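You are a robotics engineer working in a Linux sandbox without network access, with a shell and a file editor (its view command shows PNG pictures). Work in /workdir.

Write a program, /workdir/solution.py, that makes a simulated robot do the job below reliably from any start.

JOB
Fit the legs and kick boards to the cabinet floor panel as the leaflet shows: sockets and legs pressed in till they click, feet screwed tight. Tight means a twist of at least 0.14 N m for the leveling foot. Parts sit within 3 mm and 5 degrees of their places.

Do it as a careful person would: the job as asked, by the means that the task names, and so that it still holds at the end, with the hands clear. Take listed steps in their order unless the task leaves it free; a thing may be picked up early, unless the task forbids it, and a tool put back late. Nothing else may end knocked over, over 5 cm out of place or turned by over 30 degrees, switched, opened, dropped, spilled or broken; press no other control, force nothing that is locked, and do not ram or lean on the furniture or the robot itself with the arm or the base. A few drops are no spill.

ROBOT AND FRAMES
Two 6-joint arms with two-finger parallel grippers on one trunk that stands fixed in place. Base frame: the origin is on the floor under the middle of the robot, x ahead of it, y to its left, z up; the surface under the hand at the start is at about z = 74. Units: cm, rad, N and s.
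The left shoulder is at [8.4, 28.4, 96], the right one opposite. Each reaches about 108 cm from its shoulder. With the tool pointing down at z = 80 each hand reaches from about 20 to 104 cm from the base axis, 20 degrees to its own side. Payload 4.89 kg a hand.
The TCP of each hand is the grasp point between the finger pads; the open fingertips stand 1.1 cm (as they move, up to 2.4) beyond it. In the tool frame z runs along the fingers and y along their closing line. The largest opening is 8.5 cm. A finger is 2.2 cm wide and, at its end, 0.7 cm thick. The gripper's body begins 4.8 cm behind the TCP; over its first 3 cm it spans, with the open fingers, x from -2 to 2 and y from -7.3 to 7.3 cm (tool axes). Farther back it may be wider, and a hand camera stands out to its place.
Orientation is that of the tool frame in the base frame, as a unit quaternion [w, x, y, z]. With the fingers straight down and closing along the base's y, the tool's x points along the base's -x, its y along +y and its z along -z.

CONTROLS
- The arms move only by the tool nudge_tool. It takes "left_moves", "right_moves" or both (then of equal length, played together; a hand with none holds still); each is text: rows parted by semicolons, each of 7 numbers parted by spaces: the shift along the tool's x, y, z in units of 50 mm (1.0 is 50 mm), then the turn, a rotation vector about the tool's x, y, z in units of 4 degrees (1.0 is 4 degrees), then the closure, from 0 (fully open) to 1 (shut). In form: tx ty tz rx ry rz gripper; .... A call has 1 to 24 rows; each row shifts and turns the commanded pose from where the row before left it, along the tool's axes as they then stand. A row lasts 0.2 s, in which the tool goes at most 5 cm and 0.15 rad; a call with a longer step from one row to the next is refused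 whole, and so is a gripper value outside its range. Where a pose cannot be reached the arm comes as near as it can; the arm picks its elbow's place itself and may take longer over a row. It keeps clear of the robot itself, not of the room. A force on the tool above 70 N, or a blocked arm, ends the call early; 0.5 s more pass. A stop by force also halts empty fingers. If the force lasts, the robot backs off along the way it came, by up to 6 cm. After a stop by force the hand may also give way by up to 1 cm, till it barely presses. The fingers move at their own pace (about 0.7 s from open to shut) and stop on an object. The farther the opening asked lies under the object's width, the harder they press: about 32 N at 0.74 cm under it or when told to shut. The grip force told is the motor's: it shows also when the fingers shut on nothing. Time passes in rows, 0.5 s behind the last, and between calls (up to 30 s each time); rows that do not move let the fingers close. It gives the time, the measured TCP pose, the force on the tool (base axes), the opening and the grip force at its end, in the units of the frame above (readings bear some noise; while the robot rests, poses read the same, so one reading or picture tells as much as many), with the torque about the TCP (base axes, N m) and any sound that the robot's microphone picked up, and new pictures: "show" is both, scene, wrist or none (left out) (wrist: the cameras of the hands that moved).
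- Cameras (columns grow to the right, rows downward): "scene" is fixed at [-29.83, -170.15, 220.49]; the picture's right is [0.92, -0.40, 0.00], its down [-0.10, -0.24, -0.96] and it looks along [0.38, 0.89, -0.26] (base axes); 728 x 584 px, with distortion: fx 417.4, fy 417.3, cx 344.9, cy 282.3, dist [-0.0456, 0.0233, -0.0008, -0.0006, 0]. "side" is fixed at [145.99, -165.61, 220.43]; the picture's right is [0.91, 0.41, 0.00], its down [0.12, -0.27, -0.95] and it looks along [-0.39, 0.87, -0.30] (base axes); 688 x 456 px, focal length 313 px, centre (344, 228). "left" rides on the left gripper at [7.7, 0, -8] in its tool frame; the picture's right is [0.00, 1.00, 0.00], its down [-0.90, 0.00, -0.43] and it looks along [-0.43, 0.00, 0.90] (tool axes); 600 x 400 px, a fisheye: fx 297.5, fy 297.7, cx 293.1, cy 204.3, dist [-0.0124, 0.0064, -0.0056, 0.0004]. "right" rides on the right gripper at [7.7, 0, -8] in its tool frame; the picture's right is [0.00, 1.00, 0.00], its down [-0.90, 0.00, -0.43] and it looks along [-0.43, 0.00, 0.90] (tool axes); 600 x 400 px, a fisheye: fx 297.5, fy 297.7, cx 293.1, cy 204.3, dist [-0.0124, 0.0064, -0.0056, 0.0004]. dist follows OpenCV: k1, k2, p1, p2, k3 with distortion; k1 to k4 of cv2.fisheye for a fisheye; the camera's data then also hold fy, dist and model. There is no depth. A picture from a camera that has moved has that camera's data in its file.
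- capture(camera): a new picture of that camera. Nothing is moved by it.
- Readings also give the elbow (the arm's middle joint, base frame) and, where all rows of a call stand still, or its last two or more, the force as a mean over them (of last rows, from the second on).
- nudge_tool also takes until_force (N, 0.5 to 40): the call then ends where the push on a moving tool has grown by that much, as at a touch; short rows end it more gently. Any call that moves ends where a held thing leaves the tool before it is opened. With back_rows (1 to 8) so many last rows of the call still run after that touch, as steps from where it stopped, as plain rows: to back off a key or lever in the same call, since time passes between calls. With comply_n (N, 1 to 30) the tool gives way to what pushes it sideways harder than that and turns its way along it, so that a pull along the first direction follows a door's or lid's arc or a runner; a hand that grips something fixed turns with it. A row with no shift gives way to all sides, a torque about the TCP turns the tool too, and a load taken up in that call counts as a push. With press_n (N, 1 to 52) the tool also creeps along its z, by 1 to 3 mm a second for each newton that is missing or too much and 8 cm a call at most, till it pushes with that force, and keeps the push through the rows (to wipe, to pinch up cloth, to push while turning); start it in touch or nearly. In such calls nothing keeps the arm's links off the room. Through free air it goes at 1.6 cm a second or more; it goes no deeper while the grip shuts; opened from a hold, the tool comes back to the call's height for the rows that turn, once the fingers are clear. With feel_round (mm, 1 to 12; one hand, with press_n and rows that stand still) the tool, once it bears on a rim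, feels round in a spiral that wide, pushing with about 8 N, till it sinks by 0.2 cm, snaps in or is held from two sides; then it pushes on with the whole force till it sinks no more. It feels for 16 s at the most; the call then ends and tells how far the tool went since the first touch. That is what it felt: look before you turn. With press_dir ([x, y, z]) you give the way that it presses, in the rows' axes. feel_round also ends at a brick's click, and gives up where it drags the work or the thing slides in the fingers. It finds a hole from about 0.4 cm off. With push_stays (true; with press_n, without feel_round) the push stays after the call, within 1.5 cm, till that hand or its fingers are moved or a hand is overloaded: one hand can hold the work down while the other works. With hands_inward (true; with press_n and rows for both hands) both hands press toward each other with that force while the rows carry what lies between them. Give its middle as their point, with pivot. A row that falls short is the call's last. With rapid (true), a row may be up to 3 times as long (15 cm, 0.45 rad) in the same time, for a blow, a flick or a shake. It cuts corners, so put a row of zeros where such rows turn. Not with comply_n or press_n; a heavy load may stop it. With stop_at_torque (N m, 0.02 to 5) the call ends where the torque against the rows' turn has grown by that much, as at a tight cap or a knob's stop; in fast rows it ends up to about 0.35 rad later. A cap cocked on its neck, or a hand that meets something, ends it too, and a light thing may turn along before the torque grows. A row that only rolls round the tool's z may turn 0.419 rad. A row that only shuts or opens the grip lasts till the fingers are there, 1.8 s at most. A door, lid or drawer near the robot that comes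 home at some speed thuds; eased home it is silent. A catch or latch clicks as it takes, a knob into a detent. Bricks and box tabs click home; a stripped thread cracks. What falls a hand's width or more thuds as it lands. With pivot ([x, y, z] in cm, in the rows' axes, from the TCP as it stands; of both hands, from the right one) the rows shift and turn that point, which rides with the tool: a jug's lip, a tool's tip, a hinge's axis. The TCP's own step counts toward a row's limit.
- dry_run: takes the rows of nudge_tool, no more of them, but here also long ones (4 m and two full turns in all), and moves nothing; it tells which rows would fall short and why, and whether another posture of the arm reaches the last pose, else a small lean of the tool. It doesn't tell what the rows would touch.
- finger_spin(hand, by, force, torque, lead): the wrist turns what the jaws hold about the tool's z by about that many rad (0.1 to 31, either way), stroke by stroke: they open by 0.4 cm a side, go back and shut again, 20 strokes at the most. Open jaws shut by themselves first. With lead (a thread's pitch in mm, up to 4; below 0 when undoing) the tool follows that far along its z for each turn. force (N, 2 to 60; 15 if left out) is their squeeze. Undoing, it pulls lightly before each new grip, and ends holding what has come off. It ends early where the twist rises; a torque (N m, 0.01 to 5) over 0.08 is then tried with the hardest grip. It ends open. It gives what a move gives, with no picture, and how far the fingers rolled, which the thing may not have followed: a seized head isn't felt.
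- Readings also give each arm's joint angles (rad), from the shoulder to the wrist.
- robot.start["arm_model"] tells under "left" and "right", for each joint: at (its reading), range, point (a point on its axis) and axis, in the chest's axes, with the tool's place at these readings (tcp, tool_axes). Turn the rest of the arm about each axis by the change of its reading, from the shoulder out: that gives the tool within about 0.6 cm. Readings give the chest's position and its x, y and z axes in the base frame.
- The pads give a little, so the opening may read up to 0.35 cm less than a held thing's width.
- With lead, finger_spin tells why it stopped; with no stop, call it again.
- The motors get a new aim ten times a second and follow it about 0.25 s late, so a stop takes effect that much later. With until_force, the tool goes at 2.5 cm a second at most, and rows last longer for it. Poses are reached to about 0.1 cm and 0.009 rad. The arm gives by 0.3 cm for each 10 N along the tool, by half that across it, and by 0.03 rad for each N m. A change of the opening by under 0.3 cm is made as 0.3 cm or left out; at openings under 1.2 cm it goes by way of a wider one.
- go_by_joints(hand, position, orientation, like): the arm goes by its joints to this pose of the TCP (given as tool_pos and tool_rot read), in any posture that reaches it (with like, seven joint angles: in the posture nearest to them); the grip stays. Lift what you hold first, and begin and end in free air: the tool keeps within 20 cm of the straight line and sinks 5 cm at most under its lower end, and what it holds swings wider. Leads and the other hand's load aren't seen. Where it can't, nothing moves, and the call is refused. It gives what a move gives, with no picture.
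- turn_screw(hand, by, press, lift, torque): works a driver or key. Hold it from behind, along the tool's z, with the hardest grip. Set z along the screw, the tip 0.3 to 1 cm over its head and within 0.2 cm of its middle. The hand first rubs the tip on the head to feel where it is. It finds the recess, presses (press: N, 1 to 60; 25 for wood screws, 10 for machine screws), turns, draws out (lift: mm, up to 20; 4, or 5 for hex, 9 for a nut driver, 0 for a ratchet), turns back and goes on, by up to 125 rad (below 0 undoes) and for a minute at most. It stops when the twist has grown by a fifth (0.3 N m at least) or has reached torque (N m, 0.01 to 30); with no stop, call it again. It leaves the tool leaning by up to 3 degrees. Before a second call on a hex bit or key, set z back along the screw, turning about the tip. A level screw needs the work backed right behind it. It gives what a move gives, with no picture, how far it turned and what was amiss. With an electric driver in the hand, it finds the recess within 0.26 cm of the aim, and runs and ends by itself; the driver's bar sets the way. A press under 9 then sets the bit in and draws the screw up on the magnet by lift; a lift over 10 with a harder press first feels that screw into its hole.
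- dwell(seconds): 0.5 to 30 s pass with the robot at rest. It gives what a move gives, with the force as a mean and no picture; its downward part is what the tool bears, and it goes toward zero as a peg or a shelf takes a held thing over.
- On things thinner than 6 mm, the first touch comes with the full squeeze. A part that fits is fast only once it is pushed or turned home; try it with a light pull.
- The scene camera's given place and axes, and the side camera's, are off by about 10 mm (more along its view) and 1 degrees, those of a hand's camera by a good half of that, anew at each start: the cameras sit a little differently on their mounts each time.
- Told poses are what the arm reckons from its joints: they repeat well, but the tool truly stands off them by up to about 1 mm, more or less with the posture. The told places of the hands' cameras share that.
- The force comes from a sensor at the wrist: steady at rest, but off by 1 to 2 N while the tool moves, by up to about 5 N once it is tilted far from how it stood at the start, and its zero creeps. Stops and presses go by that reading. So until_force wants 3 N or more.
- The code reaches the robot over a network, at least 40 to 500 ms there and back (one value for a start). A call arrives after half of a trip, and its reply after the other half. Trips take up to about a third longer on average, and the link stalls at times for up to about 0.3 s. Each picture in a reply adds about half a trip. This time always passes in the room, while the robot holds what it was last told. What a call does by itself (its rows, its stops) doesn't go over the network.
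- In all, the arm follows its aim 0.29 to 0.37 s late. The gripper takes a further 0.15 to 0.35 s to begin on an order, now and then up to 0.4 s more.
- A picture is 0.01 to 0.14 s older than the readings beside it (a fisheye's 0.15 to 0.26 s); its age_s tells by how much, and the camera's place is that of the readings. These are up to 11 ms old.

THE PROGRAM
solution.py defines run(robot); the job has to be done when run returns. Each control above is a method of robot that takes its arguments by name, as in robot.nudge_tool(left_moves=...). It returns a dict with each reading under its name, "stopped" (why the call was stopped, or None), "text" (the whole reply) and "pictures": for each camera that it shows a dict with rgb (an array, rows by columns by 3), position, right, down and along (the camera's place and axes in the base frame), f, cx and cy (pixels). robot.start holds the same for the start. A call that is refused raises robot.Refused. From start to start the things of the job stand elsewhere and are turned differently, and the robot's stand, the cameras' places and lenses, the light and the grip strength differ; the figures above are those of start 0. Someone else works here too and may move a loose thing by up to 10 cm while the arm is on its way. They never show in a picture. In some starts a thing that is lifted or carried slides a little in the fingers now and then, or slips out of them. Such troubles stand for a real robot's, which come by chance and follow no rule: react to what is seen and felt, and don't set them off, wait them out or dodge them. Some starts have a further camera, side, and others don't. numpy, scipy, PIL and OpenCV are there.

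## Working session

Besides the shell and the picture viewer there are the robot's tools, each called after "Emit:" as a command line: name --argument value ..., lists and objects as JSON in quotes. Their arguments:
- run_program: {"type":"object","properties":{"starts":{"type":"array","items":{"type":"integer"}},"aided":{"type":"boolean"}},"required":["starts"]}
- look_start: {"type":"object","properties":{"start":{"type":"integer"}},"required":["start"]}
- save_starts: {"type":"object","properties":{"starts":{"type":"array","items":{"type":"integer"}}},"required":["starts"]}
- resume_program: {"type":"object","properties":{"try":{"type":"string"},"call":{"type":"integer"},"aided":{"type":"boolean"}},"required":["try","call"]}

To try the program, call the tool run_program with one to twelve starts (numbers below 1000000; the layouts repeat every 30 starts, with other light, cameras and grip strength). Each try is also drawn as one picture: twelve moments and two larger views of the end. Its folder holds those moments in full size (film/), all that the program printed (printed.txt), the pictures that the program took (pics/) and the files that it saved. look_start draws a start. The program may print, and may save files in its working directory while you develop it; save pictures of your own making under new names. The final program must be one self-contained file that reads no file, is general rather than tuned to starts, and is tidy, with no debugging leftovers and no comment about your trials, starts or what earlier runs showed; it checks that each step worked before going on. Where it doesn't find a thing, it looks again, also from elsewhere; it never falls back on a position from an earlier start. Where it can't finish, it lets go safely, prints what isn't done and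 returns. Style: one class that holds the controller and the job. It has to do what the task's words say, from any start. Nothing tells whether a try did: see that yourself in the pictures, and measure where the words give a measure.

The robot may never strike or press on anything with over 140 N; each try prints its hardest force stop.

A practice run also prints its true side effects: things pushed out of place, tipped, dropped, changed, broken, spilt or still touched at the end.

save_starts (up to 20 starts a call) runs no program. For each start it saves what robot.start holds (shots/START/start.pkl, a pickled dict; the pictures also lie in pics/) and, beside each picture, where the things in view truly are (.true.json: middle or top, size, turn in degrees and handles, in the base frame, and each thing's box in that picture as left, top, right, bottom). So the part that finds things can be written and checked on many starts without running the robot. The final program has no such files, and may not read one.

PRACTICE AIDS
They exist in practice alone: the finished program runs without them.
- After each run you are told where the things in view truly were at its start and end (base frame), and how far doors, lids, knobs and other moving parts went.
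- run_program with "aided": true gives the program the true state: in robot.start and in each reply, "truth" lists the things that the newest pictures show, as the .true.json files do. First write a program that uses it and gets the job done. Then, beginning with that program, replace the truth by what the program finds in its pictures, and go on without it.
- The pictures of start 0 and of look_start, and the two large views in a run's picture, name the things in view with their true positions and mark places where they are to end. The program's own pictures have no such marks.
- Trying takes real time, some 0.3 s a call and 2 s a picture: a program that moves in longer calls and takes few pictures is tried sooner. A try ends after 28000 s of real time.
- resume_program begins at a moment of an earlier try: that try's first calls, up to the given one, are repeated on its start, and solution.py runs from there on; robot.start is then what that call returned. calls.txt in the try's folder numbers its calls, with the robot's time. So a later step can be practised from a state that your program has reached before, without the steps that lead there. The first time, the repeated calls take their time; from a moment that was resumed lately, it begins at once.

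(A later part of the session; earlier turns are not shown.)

Emit:
run_program --starts '[31,39,41,43]' --aided true

```text
start 31: the program ran to its end; ended at 1891 s after 939 calls; force stops 0; side effects: none; picture: runs/015_start31/film.png
truly, at the start (base frame, cm): cabinet floor panel middle [78.7, -8.8, 74.9], turned -90.0 degrees; front kick board middle [77.0, -39.4, 79.3], turned 0.0 degrees; side kick board middle [77.3, -48.2, 79.3], turned 0.0 degrees; corner connector middle [89.8, -32.7, 79.3], turned 156.0 degrees; leg socket middle [60.8, 11.8, 76.0], turned -124.0 degrees; cabinet leg middle [61.0, -24.3, 75.6], turned -122.0 degrees; leveling foot middle [77.2, 21.7, 76.5], turned -90.0 degrees; leg socket middle [77.2, 13.2, 77.1], turned -90.0 degrees; cabinet leg middle [71.4, -30.3, 79.4], turned -90.0 degrees; leveling foot middle [87.2, 21.7, 76.5], turned -90.0 degrees; leg socket middle [87.2, 13.2, 77.1], turned -90.0 degrees; cabinet leg middle [77.6, -30.3, 79.4], turned -90.0 degrees; leveling foot middle [58.6, 31.8, 76.4], turned -95.0 degrees; leg socket middle [67.2, 21.7, 77.1], turned -90.0 degrees; cabinet leg middle [83.8, -30.3, 79.4], turned -90.0 degrees; leveling foot middle [77.2, 30.2, 76.5], turned -90.0 degrees
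truly, at the end (base frame, cm): cabinet floor panel middle [78.8, -8.5, 74.9], turned -91.0 degrees; front kick board middle [69.2, -7.0, 79.9], turned -91.0 degrees; side kick board middle [80.0, -19.1, 79.9], turned -1.0 degrees; corner connector middle [67.0, -21.0, 79.9], turned -90.0 degrees; leg socket middle [70.1, -17.8, 76.5], turned -163.0 degrees; cabinet leg middle [70.1, -17.8, 80.5], turned -120.0 degrees; leveling foot middle [87.1, -18.1, 84.8], turned -117.0 degrees; leg socket middle [87.5, 0.9, 76.5], turned -98.0 degrees; cabinet leg middle [87.5, 0.9, 80.5], turned -77.0 degrees; leveling foot middle [87.5, 0.9, 84.8], turned -110.0 degrees; leg socket middle [70.5, 1.2, 76.5], turned -97.0 degrees; cabinet leg middle [70.5, 1.2, 80.5], turned -72.0 degrees; leveling foot middle [70.5, 1.2, 84.8], turned -123.0 degrees; leg socket middle [87.1, -18.1, 76.5], turned -118.0 degrees; cabinet leg middle [87.1, -18.1, 80.5], turned -87.0 degrees; leveling foot middle [70.1, -17.8, 84.8], turned -121.0 degrees

start 39: the program ran to its end; ended at 1512 s after 678 calls; force stops 0; side effects: none; picture: runs/015_start39/film.png
truly, at the start (base frame, cm): cabinet floor panel middle [78.7, -3.8, 74.9], turned -90.0 degrees; front kick board middle [76.2, -33.9, 79.3], turned -1.0 degrees; side kick board middle [84.8, -53.5, 76.3], turned -161.0 degrees; corner connector middle [98.5, -25.6, 75.3], turned -88.0 degrees; leg socket middle [67.8, 17.7, 77.1], turned -78.0 degrees; cabinet leg middle [64.6, -24.6, 79.4], turned -91.0 degrees; leveling foot middle [75.9, 28.1, 76.5], turned -78.0 degrees; leg socket middle [77.6, 19.8, 77.1], turned -78.0 degrees; cabinet leg middle [70.8, -24.7, 79.4], turned -91.0 degrees;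 leveling foot middle [85.7, 30.2, 76.5], turned -78.0 degrees; leg socket middle [87.4, 21.8, 77.1], turned -78.0 degrees; cabinet leg middle [77.0, -24.8, 79.4], turned -91.0 degrees; leveling foot middle [64.3, 34.4, 76.5], turned -78.0 degrees; leg socket middle [66.1, 26.0, 77.1], turned -78.0 degrees; cabinet leg middle [67.1, -41.4, 76.8], turned -175.0 degrees; leveling foot middle [74.1, 36.4, 76.5], turned -78.0 degrees
truly, at the end (base frame, cm): cabinet floor panel middle [79.2, -3.9, 74.9], turned -91.0 degrees; front kick board middle [69.5, -2.5, 79.9], turned -91.0 degrees; side kick board middle [80.5, -14.7, 79.9], turned -1.0 degrees; corner connector middle [67.3, -16.7, 79.9], turned -176.0 degrees; leg socket middle [87.6, -13.5, 76.5], turned -93.0 degrees; cabinet leg middle [70.8, 5.7, 80.5], turned -76.0 degrees; leveling foot middle [87.8, 5.5, 84.8], turned -88.0 degrees; leg socket middle [70.6, -13.3, 76.5], turned -97.0 degrees; cabinet leg middle [87.8, 5.5, 80.5], turned -67.0 degrees; leveling foot middle [70.6, -13.3, 84.8], turned -113.0 degrees; leg socket middle [70.8, 5.7, 76.5], turned -89.0 degrees; cabinet leg middle [87.6, -13.5, 80.5], turned -78.0 degrees; leveling foot middle [87.6, -13.5, 84.8], turned -107.0 degrees; leg socket middle [87.8, 5.5, 76.5], turned -100.0 degrees; cabinet leg middle [70.6, -13.3, 80.5], turned -165.0 degrees; leveling foot middle [70.8, 5.7, 84.8], turned -107.0 degrees

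start 41: the program ran to its end; ended at 1864 s after 683 calls; force stops 0; side effects: none; picture: runs/015_start41/film.png
truly, at the start (base frame, cm): cabinet floor panel middle [78.3, -7.0, 74.9], turned -173.0 degrees; front kick board middle [78.3, -41.3, 79.3], turned 5.0 degrees; side kick board middle [79.4, -50.1, 79.3], turned 5.0 degrees; corner connector middle [92.3, -33.2, 79.3], turned 34.0 degrees; leg socket middle [65.5, 14.4, 77.1], turned -88.0 degrees; cabinet leg middle [64.3, -32.9, 76.8], turned -59.0 degrees; leveling foot middle [75.2, 23.2, 76.5], turned -88.0 degrees; leg socket middle [75.5, 14.7, 77.1], turned -88.0 degrees; cabinet leg middle [75.0, -34.0, 76.8], turned 40.0 degrees; leveling foot middle [85.2, 23.5, 76.5], turned -88.0 degrees; leg socket middle [85.5, 15.0, 77.1], turned -88.0 degrees; cabinet leg middle [75.5, -28.0, 76.5], turned 135.0 degrees; leveling foot middle [65.0, 31.4, 76.5], turned -88.0 degrees; leg socket middle [65.2, 22.9, 77.1], turned -88.0 degrees; cabinet leg middle [80.8, -33.8, 76.8], turned 170.0 degrees; leveling foot middle [75.0, 31.7, 76.5], turned -88.0 degrees
truly, at the end (base frame, cm): cabinet floor panel middle [78.2, -7.5, 74.9], turned -175.0 degrees; front kick board middle [78.8, 2.3, 79.9], turned -175.0 degrees; side kick board middle [67.7, -9.6, 79.9], turned -85.0 degrees; corner connector middle [64.6, 3.3, 79.9], turned -180.0 degrees; leg socket middle [87.0, 1.8, 76.5], turned -128.0 degrees; cabinet leg middle [87.0, 1.8, 80.5], turned -119.0 degrees; leveling foot middle [87.0, 1.8, 84.8], turned -104.0 degrees; leg socket middle [69.5, -16.7, 76.5], turned -106.0 degrees; cabinet leg middle [88.4, -15.1, 80.5], turned -77.0 degrees; leveling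 foot middle [68.0, 0.2, 84.8], turned -110.0 degrees; leg socket middle [68.0, 0.2, 76.5], turned -99.0 degrees; cabinet leg middle [68.0, 0.2, 80.5], turned 160.0 degrees; leveling foot middle [88.4, -15.1, 84.8], turned -121.0 degrees; leg socket middle [88.4, -15.1, 76.5], turned -121.0 degrees; cabinet leg middle [69.5, -16.7, 80.5], turned 169.0 degrees; leveling foot middle [69.5, -16.7, 84.8], turned -128.0 degrees
Trouble: the hand was stopped on its way.
Trouble: the fingers met something beside the leg.
Trouble: the fingers met something beside the leg.

start 43: the program ran to its end; ended at 1497 s after 585 calls; force stops 0; side effects: none; picture: runs/015_start43/film.png
truly, at the start (base frame, cm): cabinet floor panel middle [83.6, -9.2, 74.9], turned -91.0 degrees; front kick board middle [78.4, -40.8, 79.3], turned 3.0 degrees; side kick board middle [82.3, -60.3, 77.2], turned -1.0 degrees; corner connector middle [91.8, -33.0, 79.3], turned 100.0 degrees; leg socket middle [59.1, 16.2, 75.9], turned 92.0 degrees; cabinet leg middle [66.1, -32.4, 79.4], turned -87.0 degrees; leveling foot middle [77.2, 21.7, 76.5], turned -90.0 degrees; leg socket middle [77.2, 13.2, 77.1], turned -90.0 degrees; cabinet leg middle [72.3, -32.0, 79.4], turned -87.0 degrees; leveling foot middle [87.2, 21.7, 76.5], turned -90.0 degrees; leg socket middle [87.2, 13.2, 77.1], turned -90.0 degrees; cabinet leg middle [78.5, -31.7, 79.4], turned -87.0 degrees; leveling foot middle [67.2, 30.2, 76.5], turned -90.0 degrees; leg socket middle [67.2, 21.7, 77.1], turned -90.0 degrees; cabinet leg middle [83.4, -31.9, 76.8], turned -26.0 degrees; leveling foot middle [77.2, 30.2, 76.5], turned -90.0 degrees
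truly, at the end (base frame, cm): cabinet floor panel middle [83.5, -9.3, 74.9], turned -93.0 degrees; front kick board middle [73.9, -7.5, 79.9], turned -93.0 degrees; side kick board middle [84.4, -20.0, 79.9], turned -3.0 degrees; corner connector middle [71.3, -21.3, 79.9], turned -93.0 degrees; leg socket middle [92.4, -0.2, 76.5], turned -21.0 degrees; cabinet leg middle [92.4, -0.2, 80.5], turned -59.0 degrees; leveling foot middle [92.4, -0.2, 84.8], turned -103.0 degrees; leg socket middle [91.5, -19.2, 76.5], turned -120.0 degrees; cabinet leg middle [91.5, -19.2, 80.5], turned -83.0 degrees; leveling foot middle [74.5, -18.4, 84.8], turned -112.0 degrees; leg socket middle [75.4, 0.6, 76.5], turned -96.0 degrees; cabinet leg middle [75.4, 0.6, 80.5], turned -66.0 degrees; leveling foot middle [91.5, -19.2, 84.8], turned -134.0 degrees; leg socket middle [74.5, -18.4, 76.5], turned -126.0 degrees; cabinet leg middle [74.5, -18.4, 80.5], turned -128.0 degrees; leveling foot middle [75.4, 0.6, 84.8], turned -107.0 degrees
```

```bash
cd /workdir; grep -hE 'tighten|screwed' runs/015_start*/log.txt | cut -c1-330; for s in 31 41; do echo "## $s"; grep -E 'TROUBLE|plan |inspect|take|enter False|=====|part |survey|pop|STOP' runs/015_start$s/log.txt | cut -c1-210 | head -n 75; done
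```

```text
[ 387  848.7    90]   tighten [0.01 0.09 0.1  0.11 0.12 0.13 0.11 0.1  0.08 0.1  0.13 0.11 0.1  0.1  0.1  0.08 0.08 0.07 0.03 0.04 0.08]
[ 412  890.8    90]   tighten [0.03 0.12 0.14 0.09 0.12 0.09 0.11 0.08 0.09 0.11 0.12 0.12 0.06 0.09 0.07 0.07 0.08 0.07 0.08 0.01 0.03]
[ 437  934.1    90]   tighten [ 0.05  0.08  0.08  0.08  0.07  0.06  0.1   0.08  0.06  0.06  0.04  0.07  0.04  0.03  0.05  0.04  0.01  0.01  0.02 -0.    0.02]
[ 463  976.8    90]   tighten [ 0.06  0.11  0.11  0.11  0.12  0.1   0.08  0.12  0.04  0.11  0.1   0.09  0.08  0.03  0.04  0.09  0.05  0.06  0.04 -0.01  0.02]
[ 488 1017.3    90]   tighten [0.05 0.1  0.13 0.11 0.1  0.1  0.04 0.1  0.1  0.11 0.09 0.09 0.08 0.06 0.09 0.09 0.05 0.07 0.04 0.02 0.04]
[ 513 1058.4    90]   tighten [0.04 0.08 0.1  0.09 0.12 0.09 0.11 0.15 0.12 0.14 0.12 0.13 0.17 0.1  0.11 0.14 0.12 0.12 0.1  0.13 0.13]
[ 528 1087.4    90]   tighten [0.02 0.14 0.18 0.24 0.25 0.28 0.26 0.33 0.34 0.3  0.64]
[ 532 1093.4    90] screwed True
[ 586 1248.7    92]   tighten [-0.19]
[ 598 1269.3    92]   tighten [-0.08  0.21  0.23  0.27  0.27  0.33  0.31  0.36]
[ 602 1275.0    92] screwed True
[ 686 1467.3    94]   tighten [-0.15  0.15  0.16  0.25  0.23  0.26  0.38 -0.26 -0.26 -0.23 -0.23 -0.23 -0.26 -0.23 -0.22 -0.18 -0.19 -0.14 -0.12 -0.08 -0.09 -0.08 -0.09  0.01  0.03  0.1   0.11  0.12  0.12  0.22  0.24  0.27  0.27
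[ 690 1473.2    94] screwed True
[ 735 1565.1    98]   tighten [0.12 0.13 0.19 0.15 0.2  0.18 0.2  0.2  0.22 0.22 0.18 0.29 0.26 0.26 0.22 0.25 0.25 0.22 0.27 0.22 0.14]
[ 760 1604.5    99]   tighten [0.06 0.12 0.19 0.15 0.12 0.16 0.16 0.16 0.22 0.19 0.17 0.15 0.23 0.2  0.17 0.21 0.23 0.25 0.23 0.24 0.19]
[ 785 1644.5    99]   tighten [0.   0.13 0.11 0.16 0.13 0.18 0.15 0.12 0.15 0.15 0.13 0.21 0.14 0.14 0.13 0.14 0.15 0.15 0.18 0.11 0.19]
[ 810 1685.2    99]   tighten [-0.01 -0.01 -0.02 -0.02 -0.01  0.02  0.04  0.04  0.01  0.07  0.03  0.09  0.04  0.07  0.16  0.12  0.11  0.11  0.1   0.1   0.11]
[ 835 1725.0    99]   tighten [0.08 0.14 0.14 0.22 0.16 0.16 0.2  0.2  0.15 0.22 0.21 0.17 0.21 0.23 0.23 0.18 0.21 0.22 0.23 0.2  0.14]
[ 860 1766.0    99]   tighten [0.08 0.09 0.11 0.16 0.22 0.26 0.22 0.17 0.16 0.17 0.19 0.2  0.25 0.22 0.19 0.21 0.21 0.18 0.15 0.15 0.14]
[ 885 1805.4    99]   tighten [ 0.    0.08  0.05  0.07  0.07  0.04  0.05 -0.01  0.06  0.08  0.08  0.1   0.12  0.11  0.12  0.08  0.06  0.16  0.15  0.11  0.15]
[ 910 1843.2    99]   tighten [ 0.01  0.04 -0.    0.02  0.06  0.07  0.07  0.06  0.03  0.03  0.05  0.08  0.1   0.12  0.09  0.1   0.05  0.16  0.13  0.09  0.1 ]
[ 934 1880.9    99]   tighten [-0.09 -0.   -0.02 -0.04 -0.    0.06  0.03  0.01  0.07  0.02  0.09  0.09  0.18  0.19  0.19  0.32  0.32  0.28  0.33  0.76]
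[ 938 1886.7    99] screwed True
[ 338  787.9    93]   tighten [-0.1  -0.07 -0.04 -0.01  0.    0.01 -0.01 -0.03  0.    0.03  0.03  0.02  0.01  0.05  0.02  0.03  0.01  0.01  0.02  0.04  0.04]
[ 363  829.0    93]   tighten [-0.12 -0.07 -0.01 -0.01 -0.01 -0.01  0.01 -0.02 -0.01 -0.01  0.    0.02  0.    0.01 -0.03  0.03  0.02 -0.01  0.02  0.03 -0.  ]
[ 389  871.5    93]   tighten [-0.09 -0.04 -0.01 -0.02 -0.01 -0.01 -0.02 -0.01  0.01 -0.    0.01 -0.    0.01 -0.05 -0.01  0.01 -0.02 -0.01 -0.04 -0.01 -0.01]
[ 415  913.7    93]   tighten [-0.09 -0.04 -0.03 -0.03 -0.02 -0.02 -0.02 -0.02  0.   -0.   -0.02 -0.02 -0.01 -0.   -0.01 -0.02 -0.   -0.02 -0.04 -0.02 -0.  ]
[ 441  955.4    93]   tighten [-0.1  -0.04 -0.04 -0.05 -0.04 -0.03 -0.02 -0.01 -0.01 -0.01 -0.02 -0.06 -0.01  0.    0.01 -0.02  0.01 -0.02 -0.02 -0.02  0.01]
[ 452  978.1    93]   tighten [-0.34  0.05  0.11  0.06  0.3   0.44]
[ 456  984.0    93] screwed True
[ 513 1107.3    95]   tighten [0.02 0.06 0.04 0.07 0.03 0.06 0.05 0.04 0.06 0.04 0.04 0.06 0.01 0.03 0.04 0.04 0.08 0.04 0.03 0.06 0.07]
[ 543 1182.0    96]   tighten [-0.06  0.14  0.18  0.18  0.23  0.25  0.3   0.28  0.26  0.87]
[ 547 1187.7    96] screwed True
[ 617 1348.8    97]   tighten [-0.14  0.19  0.24  0.22  0.27  0.27  0.58 -0.22 -0.21 -0.22 -0.22 -0.2  -0.17 -0.16 -0.16 -0.12 -0.1  -0.09 -0.06 -0.04 -0.03  0.   -0.01  0.05  0.04  0.09  0.12  0.15  0.22  0.22  0.22  0.24  0.27
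[ 621 1354.7    97] screwed True
[ 673 1502.8    98]   tighten [-0.12  0.15  0.18  0.19  0.25  0.26  0.27  0.76]
[ 677 1508.5    99] screwed True
[ 470 1309.2   285]   tighten [-0.17  0.17  0.22  0.23  0.24  0.25]
[ 478 1327.7   285]   tighten [-0.31  0.18  1.  ]
[ 482 1334.5   285] screwed True
[ 547 1506.6   287]   tighten [-0.12  0.19  0.23  0.25  0.27  0.3   0.35  0.92]
[ 551 1513.0   287] screwed True
[ 594 1646.9   289]   tighten [-0.19  0.18  0.21  0.24  0.24  0.66]
[ 598 1653.3   289] screwed True
[ 678 1852.8   290]   tighten [-0.11  0.17  0.19  0.24  0.25  0.25  0.27  0.9  -0.16 -0.2  -0.21 -0.19 -0.21 -0.15 -0.16 -0.15 -0.13 -0.13 -0.09 -0.06 -0.07 -0.04 -0.02  0.    0.07  0.09  0.13  0.14  0.17  0.21  0.2   0.26  0.26
[ 682 1859.4   290] screwed True
[ 337  891.6    88]   tighten [-0.17  0.26  0.28  0.28  0.43]
[ 341  898.4    88] screwed True
[ 423 1099.9    90]   tighten [-0.12  0.24  0.26  0.29  0.31  0.31  1.02]
[ 427 1106.3    90] screwed True
[ 511 1312.5    92]   tighten [-0.13  0.24  0.25 -0.15 -0.14 -0.12 -0.1  -0.   -0.04 -0.03 -0.01 -0.    0.01  0.03  0.03  0.02  0.02  0.02  0.03  0.08  0.07  0.08  0.11  0.13  0.15  0.18  0.23  0.25  0.23  0.26]
[ 531 1346.3    92]   tighten [-0.26  0.24  0.06  0.88 -0.14 -0.2  -0.25 -0.22 -0.23 -0.21 -0.2   0.2   0.23  0.21  0.23  0.95]
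[ 535 1352.6    92] screwed True
[ 580 1486.2    93]   tighten [-0.17  0.16  0.18  0.21  0.24  0.19  1.03]
[ 584 1492.7    93] screwed True
## 31
[  19   34.6    42] survey right panel:0.83 rack:0.45 leaflet:0.81
[  36   96.9    65] survey left panel:0.83 rack:0.45 leaflet:0.81 tray:0.75
[  36   96.9    65] ===== socket [ 8.5 -9.5]
[  36   96.9    65] plan right socket [67.18 21.63 77.14] tilt 0.1 az -122.1 cost 0.1 final True open 6.1 lean 0->0 cam [ 7.7  -0.   10.09] tcp [-0.   -0.    2.09] goal [ 87.14 -18.41  76.55] (0.1s)
[  42  135.4    66] take [67.19 21.73 77.15] tilt 0.9 az -122.4 moved [0.1  0.87] score [0.71] gap 4.07 34.3 F [0.4 0.2 1. ] | truth d [-0.01  0.03  0.05] yaw -90.0 tilt 0
[  56  166.3    66] ===== socket [8.5 9.5]
[  56  166.3    66] plan right socket [77.18 13.11 77.14] tilt 0.1 az -96.9 cost 0.2 final True open 6.1 lean 10->10 cam [ 7.92 -4.57  8.62] tcp [ 0.15 -0.09  2.07] goal [87.17  0.79 76.55] (0.0s)
[  61  176.8    66] take [77.21 13.24 77.15] tilt 0.5 az -96.8 moved [0.14 0.48] score [0.73] gap 4.07 34.7 F [ 0.5 -0.1  0.8] | truth d [0.01 0.04 0.05] yaw -90.0 tilt 0
[  73  203.2    66] ===== socket [-8.5 -9.5]
[  73  203.2    67] plan right socket [60.72 11.71 76.02] tilt 31.0 az -178.5 cost 0.7 final True open 6.1 lean 11->20 cam [-10.31   0.     6.91] tcp [-0.34  0.    2.03] goal [ 70.07 -18.25  76.53] (0.1s)
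[  78  215.6    67] take [60.75 11.72 76.05] tilt 31.5 az -179.4 moved [0.04 0.78] score [0.58] gap 4.0 35.4 F [-1.  -0.2  4.7] | truth d [-0.05 -0.08  0.05] yaw -126.0 tilt 32
[  88  240.6    67] ===== socket [-8.5  9.5]
[  88  240.6    67] plan left socket [87.17 13.09 77.15] tilt 0.1 az -100.2 cost 0.1 final True open 6.1 lean 0->0 cam [-1.99 -7.44 10.09] tcp [ 0.   -0.    2.09] goal [70.2   0.67 76.6 ] (0.1s)
[  95  259.1    67] take [87.14 13.13 77.15] tilt 1.0 az -99.9 moved [0.05 0.96] score [0.73] gap 4.07 34.7 F [-0.2  0.1  1.5] | truth d [-0.06 -0.07  0.05] yaw -90.0 tilt 0
[ 107  285.7    68] ===== leg [8.5 9.5]
[ 107  285.7    68] plan left leg [ 71.44 -30.29  79.49] tilt 0.1 az -134.1 cost 0.9 final True open 5.2 lean 20->20 cam [  0.   -10.14   7.74] tcp [ 0.   -0.17  2.86] goal [87.13  0.6  80.63] (0.1s)
[ 112  296.0    68] take [ 71.34 -30.39  79.48] tilt 0.7 az -134.1 moved [0.14 0.68] score [0.76] gap 3.2 34.8 F [-0.9 -0.2  1.6] | truth d [ 0.04  0.01 -0.02] yaw -90.0 tilt 0
[ 124  326.3    69] ===== leg [ 8.5 -9.5]
[ 124  326.3    69] plan right leg [ 83.83 -30.28  79.47] tilt 0.1 az -139.4 cost 0.1 final True open 5.2 lean 0->0 cam [ 7.44 -1.99 10.89] tcp [-0.    0.    2.89] goal [ 87.1  -18.38  80.54] (0.4s)
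[ 130  341.9    69] take [ 83.78 -30.26  79.51] tilt 0.4 az -139.6 moved [0.07 0.34] score [0.74] gap 3.2 34.8 F [0.4 0.5 0.4] | truth d [-0.02  0.04  0.11] yaw -90.0 tilt 0
[ 143  370.0    70] ===== leg [-8.5  9.5]
[ 143  370.0    70] plan right leg [ 77.64 -30.27  79.48] tilt 0.4 az -124.3 cost 0.1 final True open 5.2 lean 0->0 cam [ 6.67 -3.85 10.89] tcp [0.   0.   2.89] goal [70.2   0.76 80.49] (0.1s)
[ 148  379.7    70] take [ 77.59 -30.28  79.51] tilt 0.6 az -124.3 moved [0.06 0.33] score [0.76] gap 3.2 34.2 F [0.1 0.4 0.8] | truth d [-0.01  0.02  0.11] yaw -90.0 tilt 0
[ 159  405.6    70] ===== leg [-8.5 -9.5]
[ 159  405.6    70] plan right leg [ 61.01 -24.31  75.64] tilt 90.0 az 58.1 cost 4.9 final True open 5.2 lean 40->50 cam [-11.99  -0.     0.51] tcp [-0.91  0.    1.27] goal [ 70.21 -18.23  80.5 ] (0.2s)
[ 165  420.6    73] inspect leg [ 61.01 -24.33  75.73] tilt 91.0 az 57.9 0.7 moved [0.1  1.06] | truth d [ 0.01 -0.03  0.13] yaw -122.0 tilt 90
[ 165  420.6    73] plan right leg [ 61.01 -24.33  75.73] tilt 91.0 az 57.9 cost 5.0 final True open 5.2 lean 41->50 cam [-11.99  -0.     0.51] tcp [-0.91  0.    1.27] goal [ 70.21 -18.23  80.5 ] (0.1s)
[ 170  433.6    73] take [ 60.96 -24.28  75.72] tilt 89.9 az 58.3 moved [0.08 1.24] score [0.79] gap 3.2 34.4 F [-0.4  1.3  0.4] | truth d [0.06 0.02 0.12] yaw -64.0 tilt 90
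[ 182  454.6    73] enter False 1.02 lined [-0.03 -0.04  0.03] [ 0.09  0.03 -0.09]
[ 192  469.6    74] enter False 0.96 lined [-0.    0.05  0.02] [-0.02 -0.24 -0.04]
[ 202  484.5    74] enter False 1.00 lined [ 0.04 -0.04  0.04] [0.07 0.08 0.07]
[ 208  494.3    74] enter False 0.99 lined [-0.04 -0.01  0.04] [0.01 0.17 0.09]
[ 214  503.7    74] enter False 1.05 lined [-0.09 -0.07  0.02] [0.07 0.08 0.07]
[ 218  510.5    75] enter False 1.03 lined [ 0.   -0.01 -0.04] [0.07 0.08 0.07]
[ 233  541.5    78] enter False 0.97 lined [ 0.02  0.01 -0.06] [-0.17 -0.08  0.39]
[ 241  560.4    78] ===== front board [-12.3    1.33]
[ 241  560.4    78] plan right front board [ 77.08 -41.96  79.32] tilt 0.1 az -0.0 cost 0.3 final True open 3.2 lean 0->0 cam [-8.37  0.   11.39] tcp [-0.67  0.    3.39] goal [66.45 -7.35 79.96] (0.0s)
[ 246  571.5    78] take [ 77.08 -41.94  79.3 ] tilt 0.2 az -0.1 moved [0.03 0.2 ] score [0.74] gap 1.2 35.1 F [0.6 0.1 1.2] | truth d [ 0.09 -0.02  0.01] yaw 0.0 tilt 0
[ 256  590.2    79] enter False 1.01 lined [ 0.02 -0.   -0.03] [-0.02 -0.05 -0.  ]
[ 267  613.9    79] ===== side board [  1.36 -13.3 ]
[ 267  613.9    79] plan right side board [ 77.39 -50.77  79.33] tilt 0.2 az -0.0 cost 0.3 final True open 3.2 lean 0->0 cam [-11.06  -0.    11.39] tcp [-3.36 -0.    3.39] goal [ 80.2  -22.07  79.89] (0.0s)
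[ 272  624.5    79] take [ 77.39 -50.7   79.36] tilt 0.9 az -0.1 moved [0.08 0.76] score [0.77] gap 1.2 34.5 F [ 0.9 -1.5  0.8] | truth d [0.1  0.02 0.1 ] yaw 0.0 tilt 0
[ 285  651.9    80] ===== connector [-12.3 -13.3]
[ 285  651.9    80] plan right connector [ 89.54 -31.87  79.29] tilt 0.1 az -114.2 cost 0.2 final True open 5.1 lean 0->0 cam [ 0.6 -7.7 11.9] tcp [0.6 0.  3.9] goal [ 66.51 -22.02  83.91] (0.0s)
[ 289  660.5    85] inspect connector [ 89.56 -31.78  79.29] tilt 0.0 az -115.2 0.67 moved [0.09 1.04] | truth d [ 0.05  0.02 -0.01] yaw 156.0 tilt 0
[ 289  660.5    85] plan right connector [ 89.56 -31.78  79.29] tilt 0.0 az -115.2 cost 0.3 final True open 5.1 lean 0->0 cam [ 0.6 -7.7 11.9] tcp [0.6 0.  3.9] goal [ 66.51 -22.02  83.91] (0.0s)
[ 294  676.2    85] take [ 89.63 -31.79  79.27] tilt 0.1 az -114.2 moved [0.07 0.96] score [0.6] gap 3.04 34.5 F [0.2 0.6 0.3] | truth d [ 0.13  0.01 -0.03] yaw 156.0 tilt 0
[ 306  698.3    86] enter False 0.96 lined [ 0.03  0.01 -0.04] [-0.19 -0.28  0.05]
[ 317  714.7    86] enter False 1.04 lined [-0.04 -0.07 -0.01] [-0.17  0.07  0.31]
[ 328  730.9    87] enter False 0.98 lined [0.05 0.06 0.02] [-0.18  0.06 -0.05]
[ 338  753.1    88]   part connector 0.09693207763801581 [0.61 0.5  0.4  0.27 0.35 0.33 0.29 0.28 0.23 0.24 0.21 0.2  0.13 0.15] [0.11 0.02 0.1 ] tilt 0.4 az -0.2
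[ 341  762.2    88]   row STOP err [0.33 0.16] r p [ 65.98 -22.34  86.53] F [0.1 0.7 1.3] T [-0.13 -0.03  0.  ] gap 0.0 in row 14 (right hand): force; 's line, as far along as the to
[ 346  771.6    89]   part connector 0.14447773001145947 [0.69 0.57 0.38 0.32 0.39 0.35 0.28 0.28 0.27 0.24 0.21 0.17 0.17 0.23] [ 0.09 -0.01  0.14] tilt 0.6 az -0.0
[ 346  771.6    89] ===== foot [ 8.5 -9.5]
[ 346  771.6    89] plan right foot [77.19 21.64 76.57] tilt 0.0 az 86.3 cost 1.8 final True open 6.8 lean 20->20 cam [-5.24  9.08  7.38] tcp [-0.25  0.44  2.5 ] goal [ 87.27 -18.24  84.82] (0.1s)
[ 351  783.8    89] take [77.2  21.74 76.54] tilt 0.6 az 86.3 moved [0.11 0.61] score [0.75] gap 4.81 34.7 F [1.4 0.3 0.4] | truth d [0.   0.04 0.04] yaw -90.0 tilt 1
[ 367  822.1    90]   row STOP err [  1.3  168.29] r p [ 87.08 -18.75  88.41] F [ 1.1 -0.2  1. ] T [-0.09  0.09  0.04] gap 4.81 in row 11 (right hand): the torque grew by the amount asked; t
[ 392  862.9    90]   row STOP err [  1.22 137.26] r p [ 86.97 -18.62  88.32] F [ 2.3 -1.7  0.7] T [-0.08  0.13  0.01] gap 4.76 in row 15 (right hand): the torque grew by the amount asked; t
[ 417  905.5    90]   row STOP err [  0.98 131.71] r p [ 87.04 -18.45  88.1 ] F [ 2.3 -0.8  0. ] T [-0.04  0.26  0.06] gap 4.76 in row 16 (right hand): the torque grew by the amount asked; t
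[ 443  950.2    90]   row STOP err [  0.85 138.14] r p [ 87.23 -18.47  88.03] F [ 2.4 -0.7  2.3] T [-0.05  0.25  0.07] gap 4.76 in row 15 (right hand): the torque grew by the amount asked; t
[ 468  990.7    90]   row STOP err [  0.67 157.79] r p [ 87.34 -18.52  87.69] F [2.6 0.9 1. ] T [-0.19  0.29  0.07] gap 4.71 in row 12 (right hand): the torque grew by the amount asked; t
[ 493 1030.8    90]   row STOP err [  0.7  167.17] r p [ 87.42 -18.48  87.64] F [2.1 0.3 0.9] T [-0.18  0.15  0.04] gap 4.76 in row 13 (right hand): the torque grew by the amount asked; t
[ 518 1074.1    90]   row STOP err [  0.63 166.07] r p [ 87.36 -18.44  87.51] F [ 2.  -0.4  0.2] T [-0.08  0.18  0.03] gap 4.76 in row 20 (right hand): the torque grew by the amount asked; t
[ 532 1093.4    90] ===== foot [8.5 9.5]
[ 532 1093.4    91] plan left foot [87.19 21.62 76.57] tilt 0.1 az 49.0 cost 1.6 final True open 6.8 lean 10->10 cam [-2.38  8.87  8.81] tcp [-0.05  0.2   2.27] goal [87.28  0.82 84.79] (0.4s)
[ 538 1109.3    91] take [87.16 21.6  76.54] tilt 0.3 az 49.1 moved [0.04 0.35] score [0.7] gap 4.76 34.5 F [ 0.9 -0.5  1. ] | truth d [-0.04  0.    0.04] yaw -90.0 tilt 0
[ 586 1248.7    92]   row STOP err [0.59 1.39] l p [88.1   0.68 86.95] F [ 2.6 -0.9  2.7] T [-0.04  0.11 -0.14] gap 4.71 in row 15 (left hand): the torque grew by the amount asked; th
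[ 591 1259.9    92]   row STOP err [  1.22 144.81] l p [86.96  1.03 87.24] F [ 1.3 -1.7  1.1] T [ 0.11  0.19 -0.08] gap 4.76 in row 3 (left hand): the torque grew by the amount asked; the
[ 602 1275.0    92] ===== foot [-8.5 -9.5]
[ 602 1275.0    92] plan left foot [77.2  30.14 76.57] tilt 0.0 az 74.4 cost 1.2 final True open 6.8 lean 10->10 cam [-7.95  4.59  8.81] tcp [-0.18  0.1   2.27] goal [ 70.45 -18.38  84.78] (0.2s)
[ 607 1285.9    92] take [77.17 30.06 76.56] tilt 0.0 az 74.5 moved [0.09 0.16] score [0.73] gap 4.81 35.0 F [ 1.  -1.8  1. ] | truth d [-0.13 -0.04  0.06] yaw -90.0 tilt 1
[ 653 1423.3    94]   row STOP err [  1.34 160.51] l p [ 69.93 -18.28  86.82] F [ 2.3 -1.1  1.9] T [ 0.09  0.26 -0.1 ] gap 4.71 in row 8 (left hand): the torque grew by the amount asked; the
[ 690 1473.2    94] ===== foot [-8.5  9.5]
[ 690 1473.2    94] plan right foot [58.44 31.79 76.41] tilt 90.0 az 176.2 cost 5.1 final True open 6.8 lean 52->40 cam [-11.4    3.05   3.19] tcp [-0.74  0.2   2.01] goal [70.6   1.1  84.82] (0.4s)
[ 696 1492.9    97] inspect foot [58.57 31.83 76.44] tilt 92.4 az 176.4 0.54 moved [0.13 2.41] | truth d [-0.03  0.03  0.04] yaw -95.0 tilt 93
## 41
[  19   37.3    37] survey right panel:0.80 rack:0.42 leaflet:0.75
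[  36  102.5    62] survey left panel:0.80 rack:0.42 leaflet:0.75 tray:0.80
[  41  138.9    64] inspect side board [ 79.66 -52.7   79.34] tilt 0.2 az 5.2 0.67 moved [0.06 0.09] | truth d [0.02 0.01 0.05] yaw 5.0 tilt 0
[  45  151.9    65] inspect front board [ 78.54 -43.95  79.33] tilt 0.1 az 5.2 0.43 moved [0.07 0.1 ] | truth d [ 0.01 -0.04  0.03] yaw 5.0 tilt 0
[  45  151.9    65] ===== socket [8.5 9.5]
[  45  151.9    65] plan right socket [65.18 22.91 77.13] tilt 0.1 az -128.2 cost 0.1 final True open 6.1 lean 0->0 cam [ 1.99  7.44 10.09] tcp [-0.    0.    2.09] goal [ 88.74 -14.32  76.45] (0.0s)
[  50  167.5    65] take [65.2  22.99 77.14] tilt 0.7 az -128.0 moved [0.08 0.71] score [0.71] gap 4.07 29.9 F [0.4 0.1 0.3] | truth d [-0.1   0.09  0.04] yaw -88.0 tilt 0
[  64  200.6    66] ===== socket [-8.5  9.5]
[  64  200.6    66] plan right socket [65.44 14.42 77.13] tilt 0.1 az -120.1 cost 0.3 final True open 6.1 lean 10->10 cam [6.47 6.47 8.62] tcp [0.12 0.12 2.07] goal [86.86  2.63 76.46] (0.0s)
[  69  211.7    66] take [65.47 14.53 77.14] tilt 0.3 az -119.9 moved [0.11 0.31] score [0.71] gap 4.0 29.9 F [-0.3  0.2  2. ] | truth d [-0.03  0.13  0.04] yaw -88.0 tilt 0
[  83  244.2    66] ===== socket [ 8.5 -9.5]
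[  83  244.2    66] plan right socket [75.43 14.73 77.12] tilt 0.1 az -111.6 cost 0.2 final True open 6.1 lean 10->10 cam [8.83 2.37 8.62] tcp [0.17 0.04 2.07] goal [ 69.99 -16.5   76.65] (0.1s)
[  88  254.7    66] take [75.47 14.81 77.13] tilt 0.1 az -111.7 moved [0.08 0.13] score [0.76] gap 4.05 29.7 F [ 0.1 -0.1  1.8] | truth d [-0.03  0.11  0.03] yaw -88.0 tilt 0
[ 100  283.6    67] ===== socket [-8.5 -9.5]
[ 100  283.6    67] plan right socket [85.45 15.01 77.11] tilt 0.1 az -120.8 cost 0.9 final True open 6.1 lean 20->20 cam [ 9.96 -2.67  6.91] tcp [ 0.33 -0.09  2.03] goal [68.    0.41 76.56] (0.0s)
[ 105  295.2    67] take [85.55 15.05 77.14] tilt 0.3 az -120.7 moved [0.12 0.36] score [0.7] gap 3.96 30.4 F [-1.1 -0.1  4.4] | truth d [-0.05  0.15  0.04] yaw -89.0 tilt 0
[ 117  323.6    68] ===== leg [-8.5  9.5]
[ 117  323.6    68] plan right leg [ 64.29 -32.88  76.78] tilt 90.0 az 33.8 cost 4.7 final True open 5.2 lean 40->50 cam [-11.99   0.     2.41] tcp [-0.91  0.    3.17] goal [86.92  2.56 80.43] (0.9s)
[ 123  340.3    70] inspect leg [ 64.33 -32.89  76.9 ] tilt 88.5 az 33.6 0.71 moved [0.13 1.46] | truth d [0.03 0.01 0.1 ] yaw -59.0 tilt 89
[ 123  340.3    71] plan right leg [ 64.33 -32.89  76.9 ] tilt 88.5 az 33.6 cost 4.5 final True open 5.2 lean 39->50 cam [-11.99   0.     2.41] tcp [-0.91  0.    3.17] goal [86.92  2.56 80.43] (0.9s)
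[ 128  354.4    71] take [ 64.37 -32.9   76.88] tilt 88.2 az 33.5 moved [0.05 0.29] score [0.73] gap 3.12 29.5 F [-0.2 -1.5  0.2] | truth d [-0.03  0.1   0.08] yaw -57.0 tilt 90
[ 142  387.3    72] ===== leg [8.5 9.5]
[ 142  387.3    86] plan right leg [ 75.54 -28.    76.49] tilt 76.9 az -47.6 cost 11.8 final False open 5.2 lean 32->0 cam [-8.31  4.8  10.1 ] tcp [-1.38  0.8   2.4 ] goal [ 69.12 -38.54  76.74] (14.6s)
[ 147  415.0    88] inspect leg [ 75.54 -28.02  76.62] tilt 75.3 az -46.9 0.68 moved [0.13 1.71] | truth d [ 0.04 -0.02  0.12] yaw 135.0 tilt 76
[ 147  415.0   105] plan right leg [ 75.54 -28.02  76.62] tilt 75.3 az -46.9 cost 11.8 final False open 5.2 lean 33->0 cam [-8.31  4.8  -5.3 ] tcp [-1.38  0.8   2.4 ] goal [ 69.12 -38.54  76.74] (16.5s)
[ 152  443.7   105] take [ 75.48 -28.01  76.67] tilt 75.8 az -47.2 moved [0.08 0.57] score [0.69] gap 3.08 29.9 F [-1.1 -2.4  0.9] | truth d [ 0.08 -0.01  0.07] yaw 133.0 tilt 76
[ 156  452.4   105]   row STOP err [0.95 0.21] r p [ 69.33 -40.99  82.27] F [-0.1 -0.2  0.6] T [ 0.02 -0.02 -0.02] gap 2.99 in row 6 (right hand): force; 's line, as far along as the too
[ 156  452.4   105] TROUBLE the hand was stopped on its way
[ 168  481.1   108]   row STOP err [0.36 0.14] r p [74.79 -9.83 79.01] F [ 0.3 -0.1  1. ] T [ 0.    0.01 -0.02] gap 2.99 in row 13 (right hand): force; 's line, as far along as the to
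[ 170  485.7   108] ===== leg [8.5 9.5]
[ 187  522.0   159] survey right panel:0.80 rack:0.46 leaflet:0.75 tray:0.80
[ 191  562.7   161] inspect front board [ 78.54 -43.99  79.31] tilt 0.1 az 5.1 0.43 moved [0.07 0.08] | truth d [0.01 0.02 0.01] yaw 5.0 tilt 0
[ 191  562.7   161] plan right leg [ 74.97 -33.97  76.71] tilt 90.0 az 129.6 cost 4.7 final True open 5.2 lean 50->40 cam [-11.81  -0.     4.49] tcp [-0.77 -0.    3.31] goal [ 88.75 -14.31  80.49] (0.2s)
[ 196  578.2   163] inspect leg [ 74.98 -34.04  76.81] tilt 90.0 az 130.3 0.64 moved [0.12 0.67] | truth d [-0.02 -0.04  0.01] yaw 40.0 tilt 90
[ 196  578.2   163] plan right leg [ 74.98 -34.04  76.81] tilt 90.0 az 130.3 cost 4.6 final True open 5.2 lean 50->40 cam [-11.81  -0.     4.49] tcp [-0.77 -0.    3.31] goal [ 88.75 -14.31  80.49] (0.2s)
[ 201  592.0   163] take [ 75.04 -33.97  76.78] tilt 89.9 az 129.4 moved [0.09 0.9 ] score [0.72] gap 3.17 30.5 F [-3.4 -4.4  4. ] | truth d [ 0.04  0.03 -0.02] yaw 40.0 tilt 90
[ 214  623.1   163] ===== leg [-8.5 -9.5]
[ 214  623.1   164] plan right leg [ 80.79 -33.83  76.72] tilt 90.0 az -99.3 cost 4.8 final True open 5.2 lean 40->50 cam [-11.99   0.     2.41] tcp [-0.91  0.    3.17] goal [67.94  0.44 80.57] (0.2s)
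[ 219  634.2   165] inspect leg [ 80.86 -33.74  76.8 ] tilt 90.0 az -98.9 0.67 moved [0.14 0.42] | truth d [0.06 0.06 0.  ] yaw 171.0 tilt 90
[ 219  634.2   165] plan right leg [ 80.86 -33.74  76.8 ] tilt 90.0 az -98.9 cost 4.6 final True open 5.2 lean 40->50 cam [-11.99  -0.     2.41] tcp [-0.91 -0.    3.17] goal [67.94  0.44 80.57] (0.1s)
[ 223  642.6   165]   row STOP err [6.36 1.28] r p [ 79.7  -40.79  82.82] F [0.8 1.6 0.3] T [-0.04  0.04  0.  ] gap 5.13 in row 3 (right hand): force; 's line, as far along as the too
[ 223  642.6   165] take [ 80.78 -33.86  76.81] tilt 89.1 az -99.1 moved [0.14 0.87] score [0.72] gap 5.13 0.1 F [0.8 1.6 0.3] | truth d [-0.02 -0.06  0.01] yaw 171.0 tilt 90
[ 223  642.6   165] TROUBLE the fingers met something beside the leg
[ 225  646.6   165] ===== leg [-8.5 -9.5]
[ 242  683.5   213] survey right panel:0.80 rack:0.46 leaflet:0.75 tray:0.80
[ 242  683.5   213] plan right leg [ 80.85 -33.82  76.73] tilt 90.0 az -99.1 cost 4.8 final True open 5.2 lean 40->50 cam [-11.99  -0.     2.41] tcp [-0.91 -0.    3.17] goal [67.96  0.42 80.51] (0.1s)
[ 247  725.1   214] inspect leg [ 80.84 -33.82  76.87] tilt 89.4 az -99.1 0.63 moved [0.14 0.61] | truth d [ 0.04 -0.02  0.07] yaw 171.0 tilt 90
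[ 247  725.1   214] plan right leg [ 80.84 -33.82  76.87] tilt 89.4 az -99.1 cost 4.6 final True open 5.2 lean 39->50 cam [-11.99   0.     2.41] tcp [-0.91  0.    3.17] goal [67.96  0.42 80.51] (0.1s)
[ 251  733.6   214]   row STOP err [6.24 1.02] r p [ 79.73 -40.72  82.81] F [0.3 2.1 3.8] T [-0.19 -0.06 -0.01] gap 5.17 in row 3 (right hand): force; 's line, as far along as the too
[ 251  733.6   214] take [ 80.79 -33.87  76.89] tilt 89.2 az -99.1 moved [0.08 0.19] score [0.71] gap 5.17 0.7 F [0.3 2.1 3.8] | truth d [-0.01 -0.07  0.09] yaw 171.0 tilt 90
[ 251  733.6   214] TROUBLE the fingers met something beside the leg
[ 253  737.6   214] ===== leg [-8.5 -9.5]
[ 270  775.2   264] survey right panel:0.80 rack:0.50 leaflet:0.75 tray:0.80
[ 270  775.2   264] plan right leg [74.21 -7.37 77.39] tilt 90.0 az -83.8 cost 4.9 final True open 5.2 lean 40->50 cam [-11.99   0.     2.41] tcp [-0.91  0.    3.17] goal [67.94  0.41 80.53] (0.2s)
[ 275  817.5   266] inspect leg [74.25 -7.39 77.57] tilt 88.4 az -83.5 0.66 moved [0.19 1.64] | truth d [-0.05  0.01  0.17] yaw -174.0 tilt 90
[ 275  817.5   267] plan right leg [74.25 -7.39 77.57] tilt 88.4 az -83.5 cost 4.6 final True open 5.2 lean 48->40 cam [-11.81  -0.     4.49] tcp [-0.77  0.    3.31] goal [67.94  0.41 80.53] (0.2s)
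[ 280  831.5   267] take [74.19 -7.42 77.54] tilt 89.1 az -83.8 moved [0.08 0.74] score [0.71] gap 3.17 30.0 F [ 0.9  1.7 -1.1] | truth d [-0.11 -0.02  0.14] yaw -174.0 tilt 90
[ 291  860.2   267] ===== leg [ 8.5 -9.5]
[ 291  860.2   268] plan right leg [ 80.86 -34.06  76.72] tilt 90.0 az -99.2 cost 7.0 final True open 5.2 lean 20->70 cam [-6.38 -0.   12.92] tcp [-1.49 -0.    2.94] goal [ 69.92 -16.55  80.55] (0.8s)
[ 299  879.5   270] inspect leg [ 80.84 -34.03  76.81] tilt 90.0 az -99.3 0.64 moved [0.1  0.11] | truth d [0.04 0.07 0.01] yaw 171.0 tilt 90
[ 299  879.5   271] plan right leg [ 80.84 -34.03  76.81] tilt 90.0 az -99.3 cost 7.0 final True open 5.2 lean 20->70 cam [-6.38  0.   12.92] tcp [-1.49  0.    2.94] goal [ 69.92 -16.55  80.55] (0.6s)
[ 305  897.4   271] take [ 80.93 -34.05  76.84] tilt 89.5 az -99.0 moved [0.09 0.5 ] score [0.68] gap 3.12 30.0 F [0.2 0.7 0. ] | truth d [ 0.03 -0.05  0.04] yaw 171.0 tilt 90
[ 317  929.1   271] ===== front board [-12.3    1.33]
[ 317  929.1   271] plan right front board [ 78.54 -44.14  79.24] tilt 0.1 az 4.9 cost 1.3 final True open 3.2 lean 0->0 cam [-8.37  0.   11.39] tcp [-0.67  0.    3.39] goal [78.36  5.37 80.  ] (0.1s)
[ 324  945.9   272] take [ 78.56 -44.23  79.24] tilt 0.4 az 4.9 moved [0.1  0.38] score [0.77] gap 1.21 29.9 F [ 0.1 -0.3  1.3] | truth d [ 0.04 -0.02 -0.04] yaw 5.0 tilt 1
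[ 340  987.1   272] ===== side board [  1.36 -13.3 ]
[ 340  987.1   273] plan right side board [ 79.61 -52.9   79.3 ] tilt 0.1 az 4.9 cost 0.4 final True open 3.2 lean 0->0 cam [-11.06   0.    11.39] tcp [-3.36  0.    3.39] goal [65.3  -9.82 79.96] (0.0s)
[ 346 1002.4   273] take [ 79.61 -52.93  79.32] tilt 0.8 az 4.9 moved [0.03 0.74] score [0.73] gap 1.21 29.7 F [-0.1 -0.6  0.7] | truth d [ 0.08  0.08 -0.04] yaw 5.0 tilt 1
[ 359 1033.0   273] ===== connector [-12.3 -13.3]
[ 359 1033.0   273] plan right connector [ 93.13 -33.67  79.25] tilt 0.0 az 123.5 cost 0.3 final True open 5.1 lean 0->0 cam [ 0.6 -7.7 11.9] tcp [ 0.6 -0.   3.9] goal [63.74  3.68 83.97] (0.0s)
[ 363 1042.2   279] inspect connector [ 93.13 -33.7   79.33] tilt 0.0 az 125.1 0.63 moved [0.09 1.65] | truth d [-0.01  0.05  0.03] yaw 33.0 tilt 0
[ 363 1042.2   279] plan right connector [ 93.13 -33.7   79.33] tilt 0.0 az 125.1 cost 0.4 final True open 5.1 lean 0->0 cam [ 7.7  0.6 11.9] tcp [-0.   0.6  3.9] goal [63.74  3.68 83.97] (0.0s)
[ 368 1060.5   279] take [ 93.13 -33.72  79.32] tilt 0.4 az 124.3 moved [0.02 0.88] score [0.64] gap 3.04 29.1 F [-0.2 -0.4 -0.1] | truth d [0.1  0.04 0.02] yaw 34.0 tilt 0
[ 381 1086.8   280] enter False 0.98 lined [ 0.06 -0.01  0.02] [-0.17  0.09  0.17]
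[ 391 1103.7   281] enter False 1.00 lined [-0.09 -0.02  0.04] [-0.38 -0.14  0.29]
```

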